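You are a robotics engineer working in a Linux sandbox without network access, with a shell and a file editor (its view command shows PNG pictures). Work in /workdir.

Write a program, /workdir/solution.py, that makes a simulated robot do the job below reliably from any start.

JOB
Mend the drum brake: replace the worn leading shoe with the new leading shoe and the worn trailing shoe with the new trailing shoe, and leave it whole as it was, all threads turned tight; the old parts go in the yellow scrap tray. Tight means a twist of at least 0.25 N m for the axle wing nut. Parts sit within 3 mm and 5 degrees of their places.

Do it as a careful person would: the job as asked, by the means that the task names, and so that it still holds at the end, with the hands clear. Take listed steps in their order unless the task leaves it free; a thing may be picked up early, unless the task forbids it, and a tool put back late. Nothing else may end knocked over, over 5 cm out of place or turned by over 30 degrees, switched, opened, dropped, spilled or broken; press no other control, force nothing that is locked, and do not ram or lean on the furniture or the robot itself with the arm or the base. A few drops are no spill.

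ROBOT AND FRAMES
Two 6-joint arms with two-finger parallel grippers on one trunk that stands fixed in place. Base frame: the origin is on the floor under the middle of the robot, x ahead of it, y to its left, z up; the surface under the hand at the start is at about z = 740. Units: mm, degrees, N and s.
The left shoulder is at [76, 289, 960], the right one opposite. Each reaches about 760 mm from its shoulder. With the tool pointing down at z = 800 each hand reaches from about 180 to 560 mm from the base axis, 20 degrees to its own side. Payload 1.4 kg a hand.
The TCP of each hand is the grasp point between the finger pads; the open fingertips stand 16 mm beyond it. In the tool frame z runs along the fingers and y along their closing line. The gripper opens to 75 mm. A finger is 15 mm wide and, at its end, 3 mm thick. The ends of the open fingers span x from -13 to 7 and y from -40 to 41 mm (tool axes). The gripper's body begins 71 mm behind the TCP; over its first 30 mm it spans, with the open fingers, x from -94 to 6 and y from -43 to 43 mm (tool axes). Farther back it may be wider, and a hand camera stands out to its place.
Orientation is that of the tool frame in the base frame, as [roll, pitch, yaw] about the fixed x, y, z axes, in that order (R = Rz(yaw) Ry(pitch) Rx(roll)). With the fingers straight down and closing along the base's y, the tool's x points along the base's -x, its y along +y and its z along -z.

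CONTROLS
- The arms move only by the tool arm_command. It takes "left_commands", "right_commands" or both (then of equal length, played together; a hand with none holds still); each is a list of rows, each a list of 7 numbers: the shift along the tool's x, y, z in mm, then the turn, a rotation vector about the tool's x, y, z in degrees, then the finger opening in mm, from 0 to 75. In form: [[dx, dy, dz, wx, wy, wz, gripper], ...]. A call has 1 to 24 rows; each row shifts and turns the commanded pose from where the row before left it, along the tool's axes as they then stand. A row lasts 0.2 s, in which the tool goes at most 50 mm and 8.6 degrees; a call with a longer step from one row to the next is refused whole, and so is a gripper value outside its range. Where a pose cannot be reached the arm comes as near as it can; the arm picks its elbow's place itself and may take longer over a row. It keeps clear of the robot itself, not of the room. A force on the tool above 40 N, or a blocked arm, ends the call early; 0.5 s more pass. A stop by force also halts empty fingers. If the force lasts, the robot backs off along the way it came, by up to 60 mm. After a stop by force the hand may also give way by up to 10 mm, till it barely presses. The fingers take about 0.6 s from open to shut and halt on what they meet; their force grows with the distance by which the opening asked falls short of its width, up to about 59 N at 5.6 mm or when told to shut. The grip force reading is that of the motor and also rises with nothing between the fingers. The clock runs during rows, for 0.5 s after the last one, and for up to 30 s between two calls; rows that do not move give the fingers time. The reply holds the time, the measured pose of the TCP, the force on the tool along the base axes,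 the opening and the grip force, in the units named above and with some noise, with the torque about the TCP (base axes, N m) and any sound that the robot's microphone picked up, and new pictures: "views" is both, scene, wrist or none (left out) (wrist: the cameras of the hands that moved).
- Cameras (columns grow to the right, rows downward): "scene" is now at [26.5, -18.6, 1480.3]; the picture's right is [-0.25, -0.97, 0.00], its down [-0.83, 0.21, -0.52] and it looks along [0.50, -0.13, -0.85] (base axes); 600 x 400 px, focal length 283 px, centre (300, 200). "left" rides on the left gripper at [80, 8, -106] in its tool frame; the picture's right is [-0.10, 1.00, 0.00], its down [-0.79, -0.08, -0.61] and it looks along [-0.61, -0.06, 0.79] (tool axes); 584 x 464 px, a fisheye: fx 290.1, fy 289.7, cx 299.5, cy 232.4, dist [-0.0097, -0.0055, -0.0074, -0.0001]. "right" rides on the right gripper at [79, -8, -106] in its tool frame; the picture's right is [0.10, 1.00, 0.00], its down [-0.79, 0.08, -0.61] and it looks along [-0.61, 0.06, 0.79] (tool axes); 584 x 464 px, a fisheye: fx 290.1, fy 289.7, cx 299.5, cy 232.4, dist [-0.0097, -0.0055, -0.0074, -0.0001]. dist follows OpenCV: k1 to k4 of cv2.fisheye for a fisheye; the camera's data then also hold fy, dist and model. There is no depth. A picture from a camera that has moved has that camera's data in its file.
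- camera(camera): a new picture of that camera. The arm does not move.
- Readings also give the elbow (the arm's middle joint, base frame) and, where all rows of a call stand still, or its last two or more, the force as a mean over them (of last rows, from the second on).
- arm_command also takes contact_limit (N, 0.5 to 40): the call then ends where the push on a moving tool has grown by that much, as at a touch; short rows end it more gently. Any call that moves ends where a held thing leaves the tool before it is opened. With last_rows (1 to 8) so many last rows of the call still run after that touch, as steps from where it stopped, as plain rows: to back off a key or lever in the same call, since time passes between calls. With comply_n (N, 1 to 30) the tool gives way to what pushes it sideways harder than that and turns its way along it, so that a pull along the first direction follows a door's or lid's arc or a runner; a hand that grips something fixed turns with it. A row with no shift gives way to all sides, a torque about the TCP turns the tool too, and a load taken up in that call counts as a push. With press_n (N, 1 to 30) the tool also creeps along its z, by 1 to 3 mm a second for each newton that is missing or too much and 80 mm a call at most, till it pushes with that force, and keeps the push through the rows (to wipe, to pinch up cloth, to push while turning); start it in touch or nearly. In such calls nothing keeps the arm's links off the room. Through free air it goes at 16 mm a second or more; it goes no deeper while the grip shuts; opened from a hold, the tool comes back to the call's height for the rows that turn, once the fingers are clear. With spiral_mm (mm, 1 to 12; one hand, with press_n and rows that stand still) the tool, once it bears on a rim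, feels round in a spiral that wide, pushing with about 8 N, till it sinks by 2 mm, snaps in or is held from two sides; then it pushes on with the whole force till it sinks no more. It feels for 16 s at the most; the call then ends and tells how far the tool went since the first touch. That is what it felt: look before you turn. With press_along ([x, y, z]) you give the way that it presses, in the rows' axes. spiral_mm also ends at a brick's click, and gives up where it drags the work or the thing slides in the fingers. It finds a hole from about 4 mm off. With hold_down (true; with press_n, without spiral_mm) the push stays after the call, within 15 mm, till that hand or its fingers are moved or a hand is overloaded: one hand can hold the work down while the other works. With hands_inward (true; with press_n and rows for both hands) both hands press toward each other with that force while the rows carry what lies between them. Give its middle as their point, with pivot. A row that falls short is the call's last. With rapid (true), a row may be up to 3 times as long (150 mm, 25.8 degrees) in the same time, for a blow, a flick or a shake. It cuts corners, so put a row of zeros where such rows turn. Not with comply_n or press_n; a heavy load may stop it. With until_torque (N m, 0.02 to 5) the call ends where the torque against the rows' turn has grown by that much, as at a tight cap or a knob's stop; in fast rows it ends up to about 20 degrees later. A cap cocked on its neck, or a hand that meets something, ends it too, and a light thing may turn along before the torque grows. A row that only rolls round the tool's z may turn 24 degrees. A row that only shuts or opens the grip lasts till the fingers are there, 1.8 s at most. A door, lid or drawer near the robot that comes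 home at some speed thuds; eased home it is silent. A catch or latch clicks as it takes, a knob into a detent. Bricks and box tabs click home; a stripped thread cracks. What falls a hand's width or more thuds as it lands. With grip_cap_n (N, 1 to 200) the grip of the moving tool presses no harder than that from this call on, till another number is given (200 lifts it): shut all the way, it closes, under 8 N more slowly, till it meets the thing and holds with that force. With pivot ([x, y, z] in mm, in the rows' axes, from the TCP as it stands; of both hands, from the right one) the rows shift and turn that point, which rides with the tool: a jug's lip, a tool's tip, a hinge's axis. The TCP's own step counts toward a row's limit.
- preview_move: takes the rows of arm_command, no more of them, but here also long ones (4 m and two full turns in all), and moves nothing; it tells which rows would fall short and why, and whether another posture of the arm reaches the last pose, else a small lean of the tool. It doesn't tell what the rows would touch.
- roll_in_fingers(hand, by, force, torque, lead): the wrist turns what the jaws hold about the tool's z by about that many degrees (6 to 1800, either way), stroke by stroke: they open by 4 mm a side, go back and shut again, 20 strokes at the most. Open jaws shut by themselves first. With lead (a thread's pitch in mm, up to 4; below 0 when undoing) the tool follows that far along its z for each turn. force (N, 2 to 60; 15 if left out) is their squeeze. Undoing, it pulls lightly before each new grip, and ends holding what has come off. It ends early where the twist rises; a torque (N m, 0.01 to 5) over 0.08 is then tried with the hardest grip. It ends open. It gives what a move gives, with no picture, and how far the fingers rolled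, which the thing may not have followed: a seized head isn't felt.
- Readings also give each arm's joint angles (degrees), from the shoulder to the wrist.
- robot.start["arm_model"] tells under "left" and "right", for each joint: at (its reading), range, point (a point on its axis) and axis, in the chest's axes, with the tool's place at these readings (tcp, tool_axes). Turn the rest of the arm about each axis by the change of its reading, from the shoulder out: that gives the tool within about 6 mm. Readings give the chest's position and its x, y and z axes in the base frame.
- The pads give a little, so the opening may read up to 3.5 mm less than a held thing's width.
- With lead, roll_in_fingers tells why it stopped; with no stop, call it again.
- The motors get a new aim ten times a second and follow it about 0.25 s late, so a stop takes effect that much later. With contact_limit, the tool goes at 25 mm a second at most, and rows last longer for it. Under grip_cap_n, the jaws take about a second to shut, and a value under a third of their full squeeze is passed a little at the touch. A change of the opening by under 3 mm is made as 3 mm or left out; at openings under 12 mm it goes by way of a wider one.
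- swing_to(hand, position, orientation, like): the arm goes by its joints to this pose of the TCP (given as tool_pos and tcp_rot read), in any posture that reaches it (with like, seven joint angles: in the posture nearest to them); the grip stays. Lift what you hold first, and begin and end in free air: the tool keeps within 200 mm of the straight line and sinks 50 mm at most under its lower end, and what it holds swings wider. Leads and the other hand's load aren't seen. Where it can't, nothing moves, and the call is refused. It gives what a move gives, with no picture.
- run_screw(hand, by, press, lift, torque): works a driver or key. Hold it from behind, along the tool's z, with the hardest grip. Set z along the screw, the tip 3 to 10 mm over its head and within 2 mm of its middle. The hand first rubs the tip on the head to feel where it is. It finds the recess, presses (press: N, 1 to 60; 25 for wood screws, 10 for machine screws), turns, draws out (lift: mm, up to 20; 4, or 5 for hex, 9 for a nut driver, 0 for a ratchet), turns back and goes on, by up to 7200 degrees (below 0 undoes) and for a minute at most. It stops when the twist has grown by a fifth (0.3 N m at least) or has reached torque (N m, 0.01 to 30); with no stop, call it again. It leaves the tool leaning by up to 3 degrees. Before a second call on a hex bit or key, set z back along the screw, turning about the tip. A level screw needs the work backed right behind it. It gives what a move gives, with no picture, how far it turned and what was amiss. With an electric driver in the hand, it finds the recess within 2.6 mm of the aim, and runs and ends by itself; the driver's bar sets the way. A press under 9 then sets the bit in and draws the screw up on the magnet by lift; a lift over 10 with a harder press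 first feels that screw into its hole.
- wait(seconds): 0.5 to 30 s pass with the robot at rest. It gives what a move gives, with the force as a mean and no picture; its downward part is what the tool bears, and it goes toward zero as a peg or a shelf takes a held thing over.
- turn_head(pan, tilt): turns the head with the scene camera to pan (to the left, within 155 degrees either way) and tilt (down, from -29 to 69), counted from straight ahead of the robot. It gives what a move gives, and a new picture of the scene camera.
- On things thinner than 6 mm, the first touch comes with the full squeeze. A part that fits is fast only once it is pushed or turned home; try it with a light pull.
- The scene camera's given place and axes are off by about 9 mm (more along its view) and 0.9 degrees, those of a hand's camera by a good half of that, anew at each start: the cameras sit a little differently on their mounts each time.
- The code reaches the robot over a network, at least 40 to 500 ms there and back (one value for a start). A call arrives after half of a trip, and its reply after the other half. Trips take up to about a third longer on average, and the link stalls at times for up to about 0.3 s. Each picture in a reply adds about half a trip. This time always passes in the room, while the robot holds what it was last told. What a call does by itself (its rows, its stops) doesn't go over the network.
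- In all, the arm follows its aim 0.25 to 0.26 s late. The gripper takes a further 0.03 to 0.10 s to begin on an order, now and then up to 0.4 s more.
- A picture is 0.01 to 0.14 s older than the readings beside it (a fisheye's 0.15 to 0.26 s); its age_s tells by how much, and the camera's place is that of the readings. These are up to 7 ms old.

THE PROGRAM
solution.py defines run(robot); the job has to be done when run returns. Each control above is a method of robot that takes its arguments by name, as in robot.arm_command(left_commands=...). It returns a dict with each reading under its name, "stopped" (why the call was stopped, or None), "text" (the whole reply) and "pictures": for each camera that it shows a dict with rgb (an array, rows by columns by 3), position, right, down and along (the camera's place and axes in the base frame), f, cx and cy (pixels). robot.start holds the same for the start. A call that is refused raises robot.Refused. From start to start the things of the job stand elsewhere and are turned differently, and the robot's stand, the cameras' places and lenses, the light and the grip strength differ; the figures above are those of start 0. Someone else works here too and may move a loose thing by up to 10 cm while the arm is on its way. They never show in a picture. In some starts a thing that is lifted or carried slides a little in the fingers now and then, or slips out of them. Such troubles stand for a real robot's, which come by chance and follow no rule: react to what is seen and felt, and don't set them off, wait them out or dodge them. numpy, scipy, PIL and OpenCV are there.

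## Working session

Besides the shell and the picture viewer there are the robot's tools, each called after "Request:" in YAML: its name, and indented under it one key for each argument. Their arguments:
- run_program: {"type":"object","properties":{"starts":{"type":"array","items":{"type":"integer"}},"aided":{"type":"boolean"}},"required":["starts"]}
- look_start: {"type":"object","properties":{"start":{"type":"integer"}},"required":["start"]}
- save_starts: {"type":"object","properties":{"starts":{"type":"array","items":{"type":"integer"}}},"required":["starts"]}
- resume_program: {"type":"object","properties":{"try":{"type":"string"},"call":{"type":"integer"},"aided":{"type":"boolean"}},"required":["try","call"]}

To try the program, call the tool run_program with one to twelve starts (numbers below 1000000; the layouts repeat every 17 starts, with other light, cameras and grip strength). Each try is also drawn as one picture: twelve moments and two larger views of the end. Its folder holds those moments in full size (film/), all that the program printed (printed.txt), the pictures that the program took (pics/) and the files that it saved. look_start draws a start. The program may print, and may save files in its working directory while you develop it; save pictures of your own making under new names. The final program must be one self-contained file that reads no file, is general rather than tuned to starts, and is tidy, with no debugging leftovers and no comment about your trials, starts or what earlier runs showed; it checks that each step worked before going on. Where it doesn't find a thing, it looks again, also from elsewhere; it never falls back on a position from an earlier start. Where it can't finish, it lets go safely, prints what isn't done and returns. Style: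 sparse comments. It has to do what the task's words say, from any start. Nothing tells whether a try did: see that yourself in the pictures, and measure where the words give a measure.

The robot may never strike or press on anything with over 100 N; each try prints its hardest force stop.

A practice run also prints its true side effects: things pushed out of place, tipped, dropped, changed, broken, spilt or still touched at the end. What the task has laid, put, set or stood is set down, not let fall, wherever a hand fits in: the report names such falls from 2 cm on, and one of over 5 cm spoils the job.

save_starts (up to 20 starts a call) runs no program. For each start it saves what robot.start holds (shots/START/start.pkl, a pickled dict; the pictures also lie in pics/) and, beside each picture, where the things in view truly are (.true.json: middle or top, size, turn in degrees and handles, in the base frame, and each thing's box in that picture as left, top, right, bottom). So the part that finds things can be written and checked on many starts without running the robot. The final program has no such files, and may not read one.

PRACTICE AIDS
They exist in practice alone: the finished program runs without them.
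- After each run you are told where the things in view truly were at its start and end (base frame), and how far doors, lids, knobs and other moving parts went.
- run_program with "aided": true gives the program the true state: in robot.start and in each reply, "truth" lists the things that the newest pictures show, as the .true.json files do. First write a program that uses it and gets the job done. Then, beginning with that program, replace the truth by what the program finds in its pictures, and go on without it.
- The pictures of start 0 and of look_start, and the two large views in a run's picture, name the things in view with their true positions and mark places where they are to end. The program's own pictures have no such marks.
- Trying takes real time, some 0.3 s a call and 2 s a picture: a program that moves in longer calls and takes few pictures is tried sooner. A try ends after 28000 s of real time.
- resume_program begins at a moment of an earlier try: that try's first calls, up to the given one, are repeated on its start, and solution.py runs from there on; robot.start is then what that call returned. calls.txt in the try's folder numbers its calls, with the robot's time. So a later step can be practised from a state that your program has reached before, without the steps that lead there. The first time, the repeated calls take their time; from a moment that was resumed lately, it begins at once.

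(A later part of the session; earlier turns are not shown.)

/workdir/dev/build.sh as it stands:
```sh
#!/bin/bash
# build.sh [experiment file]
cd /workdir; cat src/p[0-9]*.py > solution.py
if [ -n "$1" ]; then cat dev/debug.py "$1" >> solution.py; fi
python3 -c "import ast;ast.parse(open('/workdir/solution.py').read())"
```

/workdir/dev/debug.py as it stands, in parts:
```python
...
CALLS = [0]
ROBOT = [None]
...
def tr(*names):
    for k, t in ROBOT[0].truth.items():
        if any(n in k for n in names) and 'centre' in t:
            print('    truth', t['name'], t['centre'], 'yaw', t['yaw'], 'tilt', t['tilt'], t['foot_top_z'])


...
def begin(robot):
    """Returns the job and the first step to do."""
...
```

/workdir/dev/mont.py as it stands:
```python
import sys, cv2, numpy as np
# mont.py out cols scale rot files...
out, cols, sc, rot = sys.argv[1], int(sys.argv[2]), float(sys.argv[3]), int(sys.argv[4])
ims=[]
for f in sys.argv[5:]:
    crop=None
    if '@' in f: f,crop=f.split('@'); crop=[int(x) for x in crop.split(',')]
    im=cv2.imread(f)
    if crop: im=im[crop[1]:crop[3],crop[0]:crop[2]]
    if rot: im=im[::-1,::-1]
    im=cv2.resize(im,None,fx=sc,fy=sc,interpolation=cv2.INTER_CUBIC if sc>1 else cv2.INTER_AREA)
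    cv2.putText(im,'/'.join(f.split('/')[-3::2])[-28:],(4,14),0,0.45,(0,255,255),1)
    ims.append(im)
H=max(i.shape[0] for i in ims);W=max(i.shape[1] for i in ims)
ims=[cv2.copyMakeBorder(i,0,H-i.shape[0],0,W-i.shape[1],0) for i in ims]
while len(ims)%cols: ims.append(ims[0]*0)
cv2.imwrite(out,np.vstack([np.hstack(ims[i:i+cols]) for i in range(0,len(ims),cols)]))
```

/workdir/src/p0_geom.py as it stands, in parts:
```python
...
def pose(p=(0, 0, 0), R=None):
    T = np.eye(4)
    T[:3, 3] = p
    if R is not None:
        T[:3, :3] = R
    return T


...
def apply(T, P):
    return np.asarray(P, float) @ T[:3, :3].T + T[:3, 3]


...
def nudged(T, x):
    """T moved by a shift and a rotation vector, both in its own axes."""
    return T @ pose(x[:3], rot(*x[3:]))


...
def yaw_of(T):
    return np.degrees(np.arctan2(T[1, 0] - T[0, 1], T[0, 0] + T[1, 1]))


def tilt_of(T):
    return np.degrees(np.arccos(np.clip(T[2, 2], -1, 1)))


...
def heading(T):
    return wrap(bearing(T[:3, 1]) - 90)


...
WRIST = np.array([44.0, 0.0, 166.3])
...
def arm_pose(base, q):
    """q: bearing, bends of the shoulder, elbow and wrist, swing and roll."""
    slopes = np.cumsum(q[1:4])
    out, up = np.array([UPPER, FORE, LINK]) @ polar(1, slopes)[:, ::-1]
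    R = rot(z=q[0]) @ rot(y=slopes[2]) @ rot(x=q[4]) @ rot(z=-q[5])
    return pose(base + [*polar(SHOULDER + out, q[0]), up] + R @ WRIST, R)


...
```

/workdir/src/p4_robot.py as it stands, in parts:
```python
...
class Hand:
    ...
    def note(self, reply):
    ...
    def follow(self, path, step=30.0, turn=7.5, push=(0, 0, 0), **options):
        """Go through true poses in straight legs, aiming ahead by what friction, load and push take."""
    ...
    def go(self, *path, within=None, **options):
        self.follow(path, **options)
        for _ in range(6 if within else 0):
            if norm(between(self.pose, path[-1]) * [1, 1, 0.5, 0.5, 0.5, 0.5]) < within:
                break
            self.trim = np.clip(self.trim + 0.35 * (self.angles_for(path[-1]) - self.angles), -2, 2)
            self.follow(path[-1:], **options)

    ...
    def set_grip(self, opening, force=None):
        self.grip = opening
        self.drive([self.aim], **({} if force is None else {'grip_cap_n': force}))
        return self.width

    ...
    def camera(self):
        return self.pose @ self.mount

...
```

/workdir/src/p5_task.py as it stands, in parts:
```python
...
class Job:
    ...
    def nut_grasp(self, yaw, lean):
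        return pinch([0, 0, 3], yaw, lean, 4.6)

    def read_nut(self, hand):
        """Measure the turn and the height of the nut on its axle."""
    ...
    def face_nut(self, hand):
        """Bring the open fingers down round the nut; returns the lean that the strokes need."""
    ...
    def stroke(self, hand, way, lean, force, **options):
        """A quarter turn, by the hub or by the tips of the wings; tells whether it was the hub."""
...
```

Request:
resume_program:
  try: "022_start8"
  call: 689
  aided: true

```text
start 8: the program ran to its end; ended at 1413 s after 68 calls; force stops 0; side effects: none; picture: runs/023_start8/film.png
truly, at the start (base frame, mm): brake back plate middle [485.0, 77.0, 798.0], turned -90.0 degrees; new leading shoe middle [381.0, 373.0, 755.0], turned -4.0 degrees; new trailing shoe middle [475.0, 328.0, 758.0], turned 90.0 degrees; brake drum middle [485.0, 77.0, 807.0], turned -90.0 degrees; axle wing nut middle [485.0, 77.0, 849.0], turned -90.0 degrees; tray top [435.0, -164.0, 744.0], turned -107.0 degrees; yellow scrap tray middle [435.0, -164.0, 757.0], turned -107.0 degrees; brake parts board middle [545.0, 342.0, 749.0], turned -90.0 degrees
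truly, at the end (base frame, mm): brake back plate middle [485.0, 77.0, 798.0], turned -90.0 degrees; brake drum middle [485.0, 77.0, 807.0], turned -90.0 degrees; axle wing nut middle [485.0, 77.0, 849.0], turned -35.0 degrees; worn leading shoe middle [418.0, -202.0, 753.0], turned -107.0 degrees; worn trailing shoe middle [442.0, -127.0, 753.0], turned 73.0 degrees; tray top [435.0, -164.0, 744.0], turned -107.0 degrees; yellow scrap tray middle [435.0, -164.0, 757.0], turned -107.0 degrees; brake parts board middle [545.0, 342.0, 749.0], turned -90.0 degrees; drum brake leaflet middle [825.0, 62.0, 873.0], turned -92.0 degrees
.3 -0.8  0.2 10.2] @730
   nut yaw -35.10091120251109 0.5517241379310345
    truth brake back plate [485.0, 77.0, 798.0] yaw -90.0 tilt 0 [740.0, 856.0]
    truth axle wing nut [485.0, 77.0, 849.0] yaw -31.0 tilt 0 [837.0, 861.0]
5 cmd -3.5 turn -1.92 lag -1.61 [-1.6  0.3  0. ] [0.1, -0.12, 0.19] 17.5 @732
6 cmd -4.2 turn -2.75 lag -1.47 [-2.   0.4 -0. ] [-0.05, 0.07, 0.14] 17.5 @734
7 cmd -4.9 turn -3.28 lag -1.65 [-2.2 -0.1 -0.2] [0.01, -0.14, 0.16] 17.5 @736
   11 l see brake sup 0.91 sh 0.92 d [ 0.1 -0.1  0.1 -0.   0.  -0. ] at [496.7  61.9  -0.2] [-0.3  0.1 -0.9] @738
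   12 l meas nut sup 0.59 sh 0.80 d [-0.2 -0.8  0.8  1.7 -0.5  8.4] @738
   nut yaw -36.92674591726548 0.5909090909090909
    truth brake back plate [485.0, 77.0, 798.0] yaw -90.0 tilt 0 [740.0, 856.0]
    truth axle wing nut [485.0, 77.0, 849.0] yaw -33.0 tilt 0 [837.0, 861.0]
8 cmd -5.6 turn -3.86 lag -1.77 [-1.8  0.1 -0.1] [0.03, -0.07, 0.17] 17.5 @740
9 cmd -6.3 turn -4.56 lag -1.76 [-0.4 -0.7  0.7] [0.12, -0.03, 0.22] 17.5 @742
10 cmd -7.0 turn -5.09 lag -1.94 [-2.1  0.1 -0.1] [0.09, -0.06, 0.23] 17.5 @744
   13 l see brake sup 0.91 sh 0.92 d [-0.1 -0.2 -0.  -0.   0.   0. ] at [496.7  61.9  -0.2] [-0.3  0.1 -0.9] @746
   14 l meas nut sup 0.82 sh 0.71 d [-0.   0.   0.4  0.1 -0.5 11.7] @746
   nut yaw -33.554136022097055 0.8181818181818182
    truth brake back plate [485.0, 77.0, 798.0] yaw -90.0 tilt 0 [740.0, 856.0]
    truth axle wing nut [485.0, 77.0, 849.0] yaw -34.0 tilt 0 [837.0, 861.0]
11 cmd -7.7 turn -5.79 lag -1.92 [-1.3 -0.3 -0.1] [0.04, -0.02, 0.2] 17.5 @748
12 cmd -8.4 turn -6.49 lag -1.92 [-1.8 -0.2  0.1] [0.01, -0.04, 0.2] 17.5 @750
13 cmd -9.1 turn -7.34 lag -1.80 [-1.6 -0.   0. ] [0.0, -0.04, 0.2] 17.5 @752
   15 l see brake sup 0.87 sh 0.92 d [-0.1 -0.2  0.1 -0.   0.  -0.1] at [496.7  61.9  -0.2] [-0.3  0.1 -0.9] @754
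   16 l meas nut sup 0.76 sh 0.69 d [ 0.   0.   0.3 -0.1 -0.3 10.8] @754
   nut yaw -34.46840839931074 0.76
    truth brake back plate [485.0, 77.0, 798.0] yaw -90.0 tilt 0 [740.0, 856.0]
    truth axle wing nut [485.0, 77.0, 849.0] yaw -35.0 tilt 0 [837.0, 861.0]
   17 l see brake sup 0.89 sh 0.92 d [-0.1 -0.  -0.2 -0.   0.   0. ] at [496.7  61.9  -0.2] [-0.3  0.1 -0.9] @757
   18 l meas nut sup 0.83 sh 0.94 d [ 0.  -0.   0.3 -0.3 -0.2 10.6] @757
    nut 0.83 [ 0.  -0.   0.3 -0.3 -0.2 10.6] @757
    truth brake back plate [485.0, 77.0, 798.0] yaw -90.0 tilt 0 [740.0, 856.0]
    truth axle wing nut [485.0, 77.0, 849.0] yaw -35.0 tilt 0 [837.0, 861.0]
```

```bash
cd /workdir; cut -c1-200 runs/023_start8/printed.txt | head -50
```

```text
    lean 20 @690
   1 l see brake sup 0.97 sh 0.87 d [-1.3  0.3 -0.4  0.4  0.2 -0.3] at [496.6  62.   -0.3] [-0.3  0.1 -0.9] @693
   2 l see brake sup 0.93 sh 0.85 d [ 0.2 -0.3  0.2  0.   0.  -0.1] at [496.6  62.   -0.3] [-0.3  0.1 -0.9] @702
   3 l see brake sup 0.93 sh 0.85 d [-0.   0.  -0.1 -0.   0.  -0. ] at [496.6  62.   -0.3] [-0.3  0.1 -0.9] @704
   4 l meas nut sup 0.75 sh 0.95 d [ 0.   0.  -0.3  0.2 -0.4  2.3] @704
    nut 0.75 [ 0.   0.  -0.3  0.2 -0.4  2.3] @704
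    stroke False -92 46.9 [-1.9  0.6 -0.2] [0.04, -0.17, 0.07] False @709
None 97.2924898613237 16.019864591741577
   5 l see brake sup 0.77 sh 0.90 d [-0.3 -0.   0.3 -0.4  0.1  0.2] at [496.7  61.9  -0.3] [-0.3  0.1 -0.9] @712
   6 l meas nut sup 0.83 sh 0.95 d [-0.3  0.   0.2 -0.1 -0.1  2.6] @712
    nut 0.83 [-0.3  0.   0.2 -0.1 -0.1  2.6] @712
  !! call 716 arm_command {'stopped': 'stopped in row 12 (left hand): the torque grew by the amount asked; the commanded pose is now the measured one'}
    stroke True -65 17.5 [-0.6  0.3 -0.5] [0.1, -0.09, -0.04] True @716
stopped in row 12 (left hand): the torque grew by the amount asked; the commanded pose is now the measured one 97.27085631698807 -46.21224512636878
    truth brake back plate [485.0, 77.0, 798.0] yaw -90.0 tilt 0 [740.0, 856.0]
    truth axle wing nut [485.0, 77.0, 849.0] yaw -31.0 tilt 0 [837.0, 861.0]
0 cmd -0.0 turn 0.00 lag 0.00 [ 0.1 -0.  -0.1] [-0.03, 0.04, 0.01] 17.5 @718
1 cmd -0.7 turn -0.10 lag -0.60 [-0.7 -0.2  0.2] [0.04, -0.01, 0.01] 17.5 @720
   7 l see brake sup 0.92 sh 0.92 d [ 0.2  0.2 -0.3  0.1  0.1 -0.1] at [496.7  61.9  -0.2] [-0.3  0.1 -0.9] @722
   8 l meas nut sup 0.66 sh 0.76 d [ 0.   0.3 -0.3 -0.4  0.  11.7] @722
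   nut yaw -33.62412001574488 0.6551724137931034
    truth brake back plate [485.0, 77.0, 798.0] yaw -90.0 tilt 0 [740.0, 856.0]
    truth axle wing nut [485.0, 77.0, 849.0] yaw -31.0 tilt 0 [837.0, 861.0]
2 cmd -1.4 turn -0.32 lag -1.09 [-0.4 -0.1  0.1] [0.01, 0.02, 0.09] 17.5 @724
3 cmd -2.1 turn -0.54 lag -1.57 [-0.1 -0.3  0. ] [0.0, 0.03, 0.12] 17.5 @726
4 cmd -2.8 turn -1.31 lag -1.51 [ 0.4 -1.   0.2] [0.06, -0.01, 0.15] 17.5 @728
   9 l see brake sup 0.91 sh 0.92 d [ 0.3  0.4 -0.1 -0.  -0.  -0. ] at [496.7  61.9  -0.2] [-0.3  0.1 -0.9] @730
   10 l meas nut sup 0.55 sh 0.76 d [ 0.1  0.4  0.3 -0.8  0.2 10.2] @730
   nut yaw -35.10091120251109 0.5517241379310345
    truth brake back plate [485.0, 77.0, 798.0] yaw -90.0 tilt 0 [740.0, 856.0]
    truth axle wing nut [485.0, 77.0, 849.0] yaw -31.0 tilt 0 [837.0, 861.0]
5 cmd -3.5 turn -1.92 lag -1.61 [-1.6  0.3  0. ] [0.1, -0.12, 0.19] 17.5 @732
6 cmd -4.2 turn -2.75 lag -1.47 [-2.   0.4 -0. ] [-0.05, 0.07, 0.14] 17.5 @734
7 cmd -4.9 turn -3.28 lag -1.65 [-2.2 -0.1 -0.2] [0.01, -0.14, 0.16] 17.5 @736
   11 l see brake sup 0.91 sh 0.92 d [ 0.1 -0.1  0.1 -0.   0.  -0. ] at [496.7  61.9  -0.2] [-0.3  0.1 -0.9] @738
   12 l meas nut sup 0.59 sh 0.80 d [-0.2 -0.8  0.8  1.7 -0.5  8.4] @738
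   nut yaw -36.92674591726548 0.5909090909090909
    truth brake back plate [485.0, 77.0, 798.0] yaw -90.0 tilt 0 [740.0, 856.0]
    truth axle wing nut [485.0, 77.0, 849.0] yaw -33.0 tilt 0 [837.0, 861.0]
8 cmd -5.6 turn -3.86 lag -1.77 [-1.8  0.1 -0.1] [0.03, -0.07, 0.17] 17.5 @740
9 cmd -6.3 turn -4.56 lag -1.76 [-0.4 -0.7  0.7] [0.12, -0.03, 0.22] 17.5 @742
10 cmd -7.0 turn -5.09 lag -1.94 [-2.1  0.1 -0.1] [0.09, -0.06, 0.23] 17.5 @744
   13 l see brake sup 0.91 sh 0.92 d [-0.1 -0.2 -0.  -0.   0.   0. ] at [496.7  61.9  -0.2] [-0.3  0.1 -0.9] @746
   14 l meas nut sup 0.82 sh 0.71 d [-0.   0.   0.4  0.1 -0.5 11.7] @746
   nut yaw -33.554136022097055 0.8181818181818182
    truth brake back plate [485.0, 77.0, 798.0] yaw -90.0 tilt 0 [740.0, 856.0]
    truth axle wing nut [485.0, 77.0, 849.0] yaw -34.0 tilt 0 [837.0, 861.0]
11 cmd -7.7 turn -5.79 lag -1.92 [-1.3 -0.3 -0.1] [0.04, -0.02, 0.2] 17.5 @748
12 cmd -8.4 turn -6.49 lag -1.92 [-1.8 -0.2  0.1] [0.01, -0.04, 0.2] 17.5 @750
13 cmd -9.1 turn -7.34 lag -1.80 [-1.6 -0.   0. ] [0.0, -0.04, 0.2] 17.5 @752
```

```bash
cd /workdir; cat > dev/t1.py <<'E'


def run(robot):
    job, first = begin(robot)
    hand = job.near
    lean = job.face_nut(hand)
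    job.stroke(hand, -1, lean, 30)
    hand.set_grip(70)
    job.read_nut(hand)

    def at(yaw):
        return pose(job.nut.pose[:3, 3]) @ job.nut_grasp(yaw, lean)
    w = yaw_of(job.nut.pose)
    hand.go(*[at(y) for y in np.linspace(heading(hand.pose), w, 7)], turn=16, within=1.5, rapid=True)
    hand.set_grip(0, 200)
    hand.follow([at(y) for y in np.linspace(w, -15, 5)])
    for y in np.arange(-18, -100, -3.):
        hand.follow([at(y)], turn=1)
        hand.note(job.robot.wait(seconds=0.5))
        job.robot.camera(camera=hand.side)
        t = ROBOT[0].truth
        print('cmd %.1f' % y, 'head %.1f' % heading(hand.pose), 'lag %.2f' % (heading(arm_pose(hand.base, hand.aim)) - heading(hand.reading)), hand.force, hand.reply[hand.side + '_moment'], hand.width,
              'nut', t['axle wing nut']['yaw'], 'brake', t['brake back plate']['yaw'], t['brake back plate']['centre'], (hand.pose[:3, 3] - at(heading(hand.pose))[:3, 3]), '@%d' % CALLS[0])
        if hand.reply[hand.side + '_moment'][2] > 1.2 or t['brake back plate']['yaw'] < -93:
            break
    hand.set_grip(70)
    job.read_nut(hand)
    tr('nut', 'back plate')
E
dev/build.sh dev/t1.py
```

```text
(no output)
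```

Request:
resume_program:
  try: "022_start8"
  call: 689
  aided: true

```text
start 8: the program ran to its end; ended at 1452 s after 113 calls; force stops 0; side effects: none; picture: runs/024_start8/film.png
truly, at the start (base frame, mm): brake back plate middle [485.0, 77.0, 798.0], turned -90.0 degrees; new leading shoe middle [381.0, 373.0, 755.0], turned -4.0 degrees; new trailing shoe middle [475.0, 328.0, 758.0], turned 90.0 degrees; brake drum middle [485.0, 77.0, 807.0], turned -90.0 degrees; axle wing nut middle [485.0, 77.0, 849.0], turned -90.0 degrees; tray top [435.0, -164.0, 744.0], turned -107.0 degrees; yellow scrap tray middle [435.0, -164.0, 757.0], turned -107.0 degrees; brake parts board middle [545.0, 342.0, 749.0], turned -90.0 degrees
truly, at the end (base frame, mm): brake back plate middle [485.0, 77.0, 798.0], turned -90.0 degrees; brake drum middle [485.0, 77.0, 807.0], turned -90.0 degrees; axle wing nut middle [485.0, 77.0, 849.0], turned -59.0 degrees; worn leading shoe middle [418.0, -202.0, 753.0], turned -107.0 degrees; worn trailing shoe middle [442.0, -127.0, 753.0], turned 73.0 degrees; tray top [435.0, -164.0, 744.0], turned -107.0 degrees; yellow scrap tray middle [435.0, -164.0, 757.0], turned -107.0 degrees; brake parts board middle [545.0, 342.0, 749.0], turned -90.0 degrees; drum brake leaflet middle [825.0, 62.0, 873.0], turned -92.0 degrees
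, 77.0, 798.0] [ 0.2 -0.8  0.9] @754
cmd -57.0 head -54.8 lag -2.09 [-1.2 -0.2 -0.1] [0.0, -0.02, 0.26] 17.5 nut -36.0 brake -90.0 [485.0, 77.0, 798.0] [ 0.2 -0.7  1. ] @757
cmd -60.0 head -57.6 lag -2.25 [-1.8 -0.2  0.1] [-0.01, -0.13, 0.3] 17.5 nut -38.0 brake -90.0 [485.0, 77.0, 798.0] [ 0.2 -0.5  1. ] @760
cmd -63.0 head -60.5 lag -2.40 [-1.8 -0.1 -0.1] [0.04, -0.08, 0.27] 17.5 nut -38.0 brake -90.0 [485.0, 77.0, 798.0] [ 0.2 -0.5  1. ] @763
cmd -66.0 head -64.0 lag -1.86 [-2.  -0.2  0.2] [-0.02, -0.11, 0.24] 17.8 nut -38.0 brake -90.0 [485.0, 77.0, 798.0] [-0.1 -0.2  1. ] @766
cmd -69.0 head -67.4 lag -1.47 [-1.9 -0.2  0.5] [0.06, -0.17, 0.21] 17.8 nut -38.0 brake -90.0 [485.0, 77.0, 798.0] [-0.1  0.2  0.9] @769
cmd -72.0 head -70.0 lag -1.88 [-0.1 -0.2 -1.2] [0.06, 0.2, 0.29] 18.2 nut -39.0 brake -90.0 [485.0, 77.0, 798.0] [-0.3  0.2  1. ] @772
cmd -75.0 head -72.6 lag -2.28 [ 0.8 -0.8  0.2] [0.16, -0.14, 0.37] 18.2 nut -41.0 brake -90.0 [485.0, 77.0, 798.0] [-0.7 -0.3  1. ] @775
cmd -78.0 head -75.2 lag -2.68 [ 0.5 -0.5 -0. ] [-0.01, 0.16, 0.4] 18.2 nut -43.0 brake -90.0 [485.0, 77.0, 798.0] [-0.8 -0.6  1. ] @778
cmd -81.0 head -77.6 lag -3.35 [-0.9  0.4 -1.4] [0.13, 0.02, 0.55] 18.2 nut -45.0 brake -90.0 [485.0, 77.0, 798.0] [-0.5 -1.   1.1] @781
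cmd -84.0 head -80.3 lag -3.67 [-1.5  0.1 -0.5] [0.12, -0.1, 0.58] 18.2 nut -47.0 brake -90.0 [485.0, 77.0, 798.0] [-0.3 -0.4  0.9] @784
cmd -87.0 head -82.6 lag -4.37 [-1.1 -0.9  0.3] [0.11, 0.04, 0.63] 18.2 nut -50.0 brake -90.0 [485.0, 77.0, 798.0] [-0.1 -0.7  1.1] @787
cmd -90.0 head -84.6 lag -5.36 [ 0.5 -1.9  0.8] [0.25, 0.24, 0.77] 18.2 nut -52.0 brake -90.0 [485.0, 77.0, 798.0] [ 0.  -0.2  1.4] @790
cmd -93.0 head -87.5 lag -5.48 [ 1.8 -2.5  1.2] [0.17, 0.21, 0.8] 18.2 nut -54.0 brake -90.0 [485.0, 77.0, 798.0] [-0.1 -0.7  1.7] @793
cmd -96.0 head -90.3 lag -5.67 [ 0.3 -2.5  0.7] [0.37, 0.16, 0.84] 18.2 nut -57.0 brake -90.0 [485.0, 77.0, 798.0] [ 0.6 -0.3  1.6] @796
cmd -99.0 head -92.8 lag -6.21 [ 1.4 -3.2  1.2] [0.35, 0.14, 0.95] 18.2 nut -59.0 brake -90.0 [485.0, 77.0, 798.0] [ 0.7 -0.6  1.8] @799
   7 l see brake sup 0.76 sh 0.88 d [ 1.  -2.3  0.9 -0.6 -0.2 -0.1] at [496.7  61.9  -0.2] [-0.3  0.1 -0.9] @802
   8 l meas nut sup 0.77 sh 0.95 d [ -0.    0.   -0.5   0.    0.2 -78.3] @802
    nut 0.77 [ -0.    0.   -0.5   0.    0.2 -78.3] @802
    truth brake back plate [485.0, 77.0, 798.0] yaw -90.0 tilt 0 [740.0, 856.0]
    truth axle wing nut [485.0, 77.0, 849.0] yaw -59.0 tilt 0 [837.0, 861.0]
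```

```bash
cd /workdir; cut -c1-200 $(ls -d runs/* | tail -1)/printed.txt | head -60
```

```text
    lean 20 @690
   1 l see brake sup 0.97 sh 0.86 d [-1.5  0.3 -0.3  0.3  0.3 -0.3] at [496.6  62.   -0.3] [-0.3  0.1 -0.9] @693
   2 l see brake sup 0.92 sh 0.85 d [ 0.4 -0.3  0.   0.  -0.1 -0. ] at [496.6  62.   -0.3] [-0.3  0.1 -0.9] @701
   3 l see brake sup 0.94 sh 0.85 d [-0.  -0.1 -0.  -0.  -0.  -0. ] at [496.6  62.   -0.3] [-0.3  0.1 -0.9] @703
   4 l meas nut sup 0.79 sh 0.95 d [ 0.   0.  -0.3  0.2 -0.3  2.3] @703
    nut 0.79 [ 0.   0.  -0.3  0.2 -0.3  2.3] @703
    stroke False -92 47.2 [-1.9  0.6  0. ] [0.0, -0.1, 0.05] False @707
   5 l see brake sup 0.78 sh 0.90 d [ 0.3  0.   0.3 -0.4  0.1  0.2] at [496.7  61.9  -0.3] [-0.3  0.1 -0.9] @710
   6 l meas nut sup 0.80 sh 0.95 d [-0.2  0.   0.3 -0.1 -0.   2.1] @710
    nut 0.8 [-0.2  0.   0.3 -0.1 -0.   2.1] @710
cmd -18.0 head -17.1 lag -0.71 [ 0.8 -0.8  1. ] [-0.05, 0.03, 0.03] 17.8 nut -17.0 brake -90.0 [485.0, 77.0, 798.0] [ 1.1 -0.1  0.9] @718
cmd -21.0 head -20.1 lag -0.72 [-0.2 -0.1  1.1] [-0.04, -0.02, 0.03] 17.8 nut -20.0 brake -90.0 [485.0, 77.0, 798.0] [ 1.1 -0.3  0.9] @721
cmd -24.0 head -23.1 lag -0.72 [ 0.9 -0.4  0.3] [-0.06, 0.04, 0.05] 17.8 nut -23.0 brake -90.0 [485.0, 77.0, 798.0] [ 0.8 -0.7  0.9] @724
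cmd -27.0 head -25.9 lag -0.93 [ 0.4 -0.6  0.9] [-0.04, 0.01, 0.05] 17.8 nut -26.0 brake -90.0 [485.0, 77.0, 798.0] [ 0.9 -0.5  0.8] @727
cmd -30.0 head -28.9 lag -0.91 [ 2.  -1.4  0.8] [-0.02, 0.05, 0.06] 17.8 nut -29.0 brake -90.0 [485.0, 77.0, 798.0] [ 0.6 -0.8  0.8] @730
cmd -33.0 head -31.5 lag -1.29 [ 1.5 -0.8  0.6] [-0.02, 0.01, 0.09] 17.8 nut -31.0 brake -90.0 [485.0, 77.0, 798.0] [ 0.9 -0.4  0.9] @733
cmd -36.0 head -34.2 lag -1.60 [-0.1 -0.4  0. ] [-0.04, 0.0, 0.15] 17.8 nut -33.0 brake -90.0 [485.0, 77.0, 798.0] [ 0.6 -1.1  0.9] @736
cmd -39.0 head -37.5 lag -1.34 [ 1.3 -1.1  0.3] [0.06, 0.02, 0.1] 17.8 nut -33.0 brake -90.0 [485.0, 77.0, 798.0] [ 0.7 -0.4  0.8] @739
cmd -42.0 head -40.7 lag -1.17 [-0.3  0.2  0.3] [-0.01, -0.03, 0.06] 17.5 nut -33.0 brake -90.0 [485.0, 77.0, 798.0] [ 0.5 -0.8  0.8] @742
cmd -45.0 head -43.9 lag -0.99 [-0.8  0.1 -0.2] [0.13, -0.09, 0.08] 17.5 nut -33.0 brake -90.0 [485.0, 77.0, 798.0] [ 0.4 -1.   0.9] @745
cmd -48.0 head -46.7 lag -1.10 [ 0.3 -0.8  0.6] [0.04, 0.0, 0.08] 17.5 nut -33.0 brake -90.0 [485.0, 77.0, 798.0] [ 0.3 -0.6  0.9] @748
cmd -51.0 head -49.2 lag -1.69 [-0.4 -0.6 -0.2] [0.04, -0.11, 0.16] 17.2 nut -33.0 brake -90.0 [485.0, 77.0, 798.0] [ 0.4 -0.6  0.9] @751
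cmd -54.0 head -52.0 lag -1.82 [-1.1 -0.3  0.3] [0.02, -0.03, 0.22] 17.5 nut -35.0 brake -90.0 [485.0, 77.0, 798.0] [ 0.2 -0.8  0.9] @754
cmd -57.0 head -54.8 lag -2.09 [-1.2 -0.2 -0.1] [0.0, -0.02, 0.26] 17.5 nut -36.0 brake -90.0 [485.0, 77.0, 798.0] [ 0.2 -0.7  1. ] @757
cmd -60.0 head -57.6 lag -2.25 [-1.8 -0.2  0.1] [-0.01, -0.13, 0.3] 17.5 nut -38.0 brake -90.0 [485.0, 77.0, 798.0] [ 0.2 -0.5  1. ] @760
cmd -63.0 head -60.5 lag -2.40 [-1.8 -0.1 -0.1] [0.04, -0.08, 0.27] 17.5 nut -38.0 brake -90.0 [485.0, 77.0, 798.0] [ 0.2 -0.5  1. ] @763
cmd -66.0 head -64.0 lag -1.86 [-2.  -0.2  0.2] [-0.02, -0.11, 0.24] 17.8 nut -38.0 brake -90.0 [485.0, 77.0, 798.0] [-0.1 -0.2  1. ] @766
cmd -69.0 head -67.4 lag -1.47 [-1.9 -0.2  0.5] [0.06, -0.17, 0.21] 17.8 nut -38.0 brake -90.0 [485.0, 77.0, 798.0] [-0.1  0.2  0.9] @769
cmd -72.0 head -70.0 lag -1.88 [-0.1 -0.2 -1.2] [0.06, 0.2, 0.29] 18.2 nut -39.0 brake -90.0 [485.0, 77.0, 798.0] [-0.3  0.2  1. ] @772
cmd -75.0 head -72.6 lag -2.28 [ 0.8 -0.8  0.2] [0.16, -0.14, 0.37] 18.2 nut -41.0 brake -90.0 [485.0, 77.0, 798.0] [-0.7 -0.3  1. ] @775
cmd -78.0 head -75.2 lag -2.68 [ 0.5 -0.5 -0. ] [-0.01, 0.16, 0.4] 18.2 nut -43.0 brake -90.0 [485.0, 77.0, 798.0] [-0.8 -0.6  1. ] @778
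cmd -81.0 head -77.6 lag -3.35 [-0.9  0.4 -1.4] [0.13, 0.02, 0.55] 18.2 nut -45.0 brake -90.0 [485.0, 77.0, 798.0] [-0.5 -1.   1.1] @781
cmd -84.0 head -80.3 lag -3.67 [-1.5  0.1 -0.5] [0.12, -0.1, 0.58] 18.2 nut -47.0 brake -90.0 [485.0, 77.0, 798.0] [-0.3 -0.4  0.9] @784
cmd -87.0 head -82.6 lag -4.37 [-1.1 -0.9  0.3] [0.11, 0.04, 0.63] 18.2 nut -50.0 brake -90.0 [485.0, 77.0, 798.0] [-0.1 -0.7  1.1] @787
cmd -90.0 head -84.6 lag -5.36 [ 0.5 -1.9  0.8] [0.25, 0.24, 0.77] 18.2 nut -52.0 brake -90.0 [485.0, 77.0, 798.0] [ 0.  -0.2  1.4] @790
cmd -93.0 head -87.5 lag -5.48 [ 1.8 -2.5  1.2] [0.17, 0.21, 0.8] 18.2 nut -54.0 brake -90.0 [485.0, 77.0, 798.0] [-0.1 -0.7  1.7] @793
cmd -96.0 head -90.3 lag -5.67 [ 0.3 -2.5  0.7] [0.37, 0.16, 0.84] 18.2 nut -57.0 brake -90.0 [485.0, 77.0, 798.0] [ 0.6 -0.3  1.6] @796
cmd -99.0 head -92.8 lag -6.21 [ 1.4 -3.2  1.2] [0.35, 0.14, 0.95] 18.2 nut -59.0 brake -90.0 [485.0, 77.0, 798.0] [ 0.7 -0.6  1.8] @799
   7 l see brake sup 0.76 sh 0.88 d [ 1.  -2.3  0.9 -0.6 -0.2 -0.1] at [496.7  61.9  -0.2] [-0.3  0.1 -0.9] @802
   8 l meas nut sup 0.77 sh 0.95 d [ -0.    0.   -0.5   0.    0.2 -78.3] @802
    nut 0.77 [ -0.    0.   -0.5   0.    0.2 -78.3] @802
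    truth brake back plate [485.0, 77.0, 798.0] yaw -90.0 tilt 0 [740.0, 856.0]
    truth axle wing nut [485.0, 77.0, 849.0] yaw -59.0 tilt 0 [837.0, 861.0]
```

```bash
cd /workdir; cat > dev/lg.py <<'E'
import pickle,os
exec(''.join(open('/workdir/src/'+f).read() for f in sorted(os.listdir('/workdir/src'))))
np.set_printoptions(precision=1, suppress=True, linewidth=200)
def load(run):
    f=open('/workdir/runs/%s/log.pkl'%run,'rb'); L={}
    while True:
        try: r=pickle.load(f); L[r[0]]=r
        except EOFError: return L
def rd(rep,s): return pose(rep[s+'_tool_pos'],Rotation.from_euler('xyz',rep[s+'_tcp_rot'],degrees=True).as_matrix())
E
python3 - <<'E'
exec(open('/workdir/dev/lg.py').read())
L=load('022_start3')
for c in range(159,168):
    r=L[c]; print(c,r[1],{k:(len(v) if isinstance(v,list) else v) for k,v in r[2].items()},r[3].get('right_tool_pos'),r[3].get('right_tcp_rot'),r[3].get('right_joint angles'),r[3].get('right_elbow'))
T=rd(L[160][3],'right')
for row in L[161][2]['right_commands']:
    T=nudged(T,np.array(row[:6])); print(T[:3,3],heading(T),180-tilt_of(T), apply(T,[80,-8,-106]), apply(T,[-94,0,-80]),apply(T,-WRIST))
print(L[161][3]['text'])
E
grep -h "out of reach" -r runs/*/printed.txt | grep body | head
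```

```text
159 camera {'camera': 'right'} None None None None
160 arm_command {'right_commands': 13} [195.4, -19.6, 916.3] [-175.1, 22.8, -115.1] [67.0, -0.7, 0.0, 120.4, 37.6, 95.7, 1.9] [67.1, -284.0, 1224.0]
161 arm_command {'right_commands': 10} [192.8, -17.5, 836.0] [-175.2, 22.9, -115.2] [67.6, 7.7, 0.0, 131.8, 17.8, 95.9, 2.5] [81.1, -248.9, 1222.0]
162 wait {'seconds': 0.5} [192.8, -17.6, 836.0] [-175.2, 22.9, -115.2] [67.6, 7.7, 0.0, 131.9, 17.8, 95.9, 2.5] [81.1, -248.9, 1222.0]
163 camera {'camera': 'right'} None None None None
164 arm_command {'right_commands': 24} [191.7, -19.3, 841.9] [-175.1, 22.1, -115.6] [67.7, 7.1, 0.0, 130.7, 20.4, 96.1, 3.1] [80.1, -250.9, 1221.9]
165 arm_command {'right_commands': 19} [191.5, -19.6, 838.0] [-175.2, 22.1, -115.6] [67.7, 7.6, 0.0, 131.3, 19.3, 96.1, 3.1] [81.0, -249.0, 1222.0]
166 arm_command {'right_commands': 5} [184.6, -18.5, 913.2] [-175.7, 21.4, -115.2] [68.7, 0.1, 0.0, 120.1, 38.7, 95.7, 3.7] [66.9, -280.9, 1223.9]
167 arm_command {'right_commands': 1} [183.9, -18.3, 914.5] [-175.7, 21.2, -115.1] [68.8, 0.1, 0.0, 119.8, 39.2, 95.7, 3.7] [66.9, -280.9, 1223.9]
[191.5 -17.6 896.4] 63.12760667821871 22.729347233596627 [ 142.5 -120.9  964.4] [ 209.8   36.4 1005.9] [ 170.1  -32.1 1066.5]
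[192.  -18.1 877.4] 63.12384118344124 22.768931264830996 [ 143.  -121.4  945.4] [210.3  36.  986.9] [ 170.5  -32.6 1047.5]
[192.6 -18.5 858.4] 63.120103506028755 22.808022468609778 [ 143.5 -121.9  926.3] [210.7  35.5 967.9] [ 170.9  -33.1 1028.5]
[193.1 -19.  839.4] 63.11639478490508 22.84661611772458 [ 144.  -122.4  907.3] [211.2  35.  949. ] [ 171.3  -33.6 1009.5]
[193.6 -19.5 820.4] 63.11271503611451 22.88472123415906 [ 144.4 -122.9  888.2] [211.7  34.5 930. ] [171.7 -34.1 990.4]
[194.2 -20.  801.4] 63.10906269853015 22.92236566025619 [ 144.9 -123.4  869.1] [212.1  33.9 911. ] [172.2 -34.7 971.4]
[194.7 -20.5 782.4] 63.10543423136008 22.95960032581013 [ 145.4 -123.9  850. ] [212.6  33.4 892. ] [172.6 -35.2 952.3]
[195.  -18.9 784.4] 63.0191812384366 23.27025349823117 [ 145.3 -122.6  851.5] [212.4  34.5 894.3] [172.1 -34.3 954.2]
[195.2 -19.  784.4] 62.97919504746386 23.270172805415484 [ 145.4 -122.6  851.5] [212.7  34.4 894.3] [172.3 -34.4 954.2]
[195.1 -19.  784.4] 62.99918814534172 23.270213117403216 [ 145.3 -122.6  851.5] [212.5  34.5 894.3] [172.2 -34.3 954.2]
t: 378.3
left_tool_pos: [335.3, 288.1, 1000.6]
left_tcp_rot: [-178.5, 0.6, -176.8]
left_force: [-0.8, 0.6, -0.1]
left_moment: [-0.04, -0.01, -0.04]
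left_gripper_width: 75.0
left_grip_force: 0.1
left_joint angles: [1.0, 9.9, 0.0, 89.1, 80.4, 88.6, 4.2]
left_elbow: [125.0, 299.0, 1220.0]
right_tool_pos: [192.8, -17.5, 836.0]
right_tcp_rot: [-175.2, 22.9, -115.2]
right_force: [-1.0, -1.0, 0.1]
right_moment: [-0.05, 0.0, -0.03]
right_gripper_width: 18.1
right_grip_force: 33.9
right_joint angles: [67.6, 7.7, 0.0, 131.8, 17.8, 95.9, 2.5]
right_elbow: [81.1, -248.9, 1222.0]
right hand out of reach, approached as far as the arm can: row 5 (row 5: the arm would meet the robot's body; short by 14.0 mm and 0.0 degrees)
right joints allow a turn about the tool's z of: [100.0, 0.0]
chest position: [-0.1, -0.1, 960.2]
chest axes: [[1.0, 0.0, 0.0], [0.0, 1.0, 0.0], [0.0, 0.0, 1.0]]
head pan, tilt: [-0.1, 60.1]
  call 537 arm_command {'left hand out of reach, approached as far as the arm can': "row 12 (row 12: the arm would meet the robot's body; short by 14.0 mm and 0.0 degrees)"}
  call 544 arm_command {'left hand out of reach, approached as far as the arm can': "row 14 (row 14: the arm would meet the robot's body; short by 4.0 mm and 0.0 degrees)"}
  call 545 arm_command {'left hand out of reach, approached as far as the arm can': "row 1 (row 1: the arm would meet the robot's body; short by 4.0 mm and 0.0 degrees)"}
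  !! call 161 arm_command {'right hand out of reach, approached as far as the arm can': "row 5 (row 5: the arm would meet the robot's body; short by 14.0 mm and 0.0 degrees)"}
```

```bash
cd /workdir; python3 dev/mont.py /tmp/a.png 2 1 0 runs/022_start3/film/09* runs/022_start3/film/10* runs/022_start3/film/11* runs/022_start3/film/01*; ls runs/022_start3/film
```

```text
00_0s.png
01_34s.png
02_56s.png
03_88s.png
04_113s.png
05_148s.png
06_174s.png
07_217s.png
08_269s.png
09_338s.png
10_397s.png
11_470s.png
```

View /tmp/a.png

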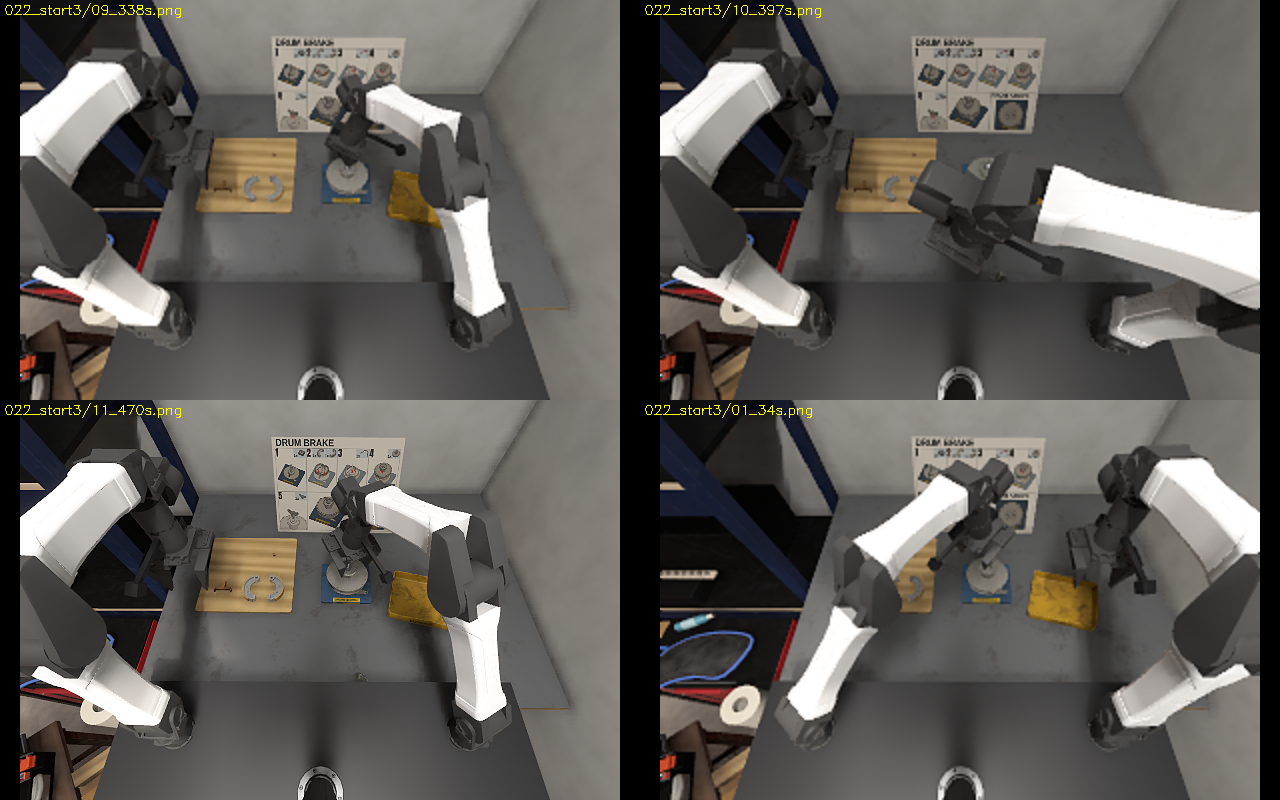

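```bash
cd /workdir; python3 dev/mont.py /tmp/a.png 3 0.85 0 runs/022_start8/ov0{79,80,81,85,87,89,91,94,37}.jpg
```

```text
(no output)
```

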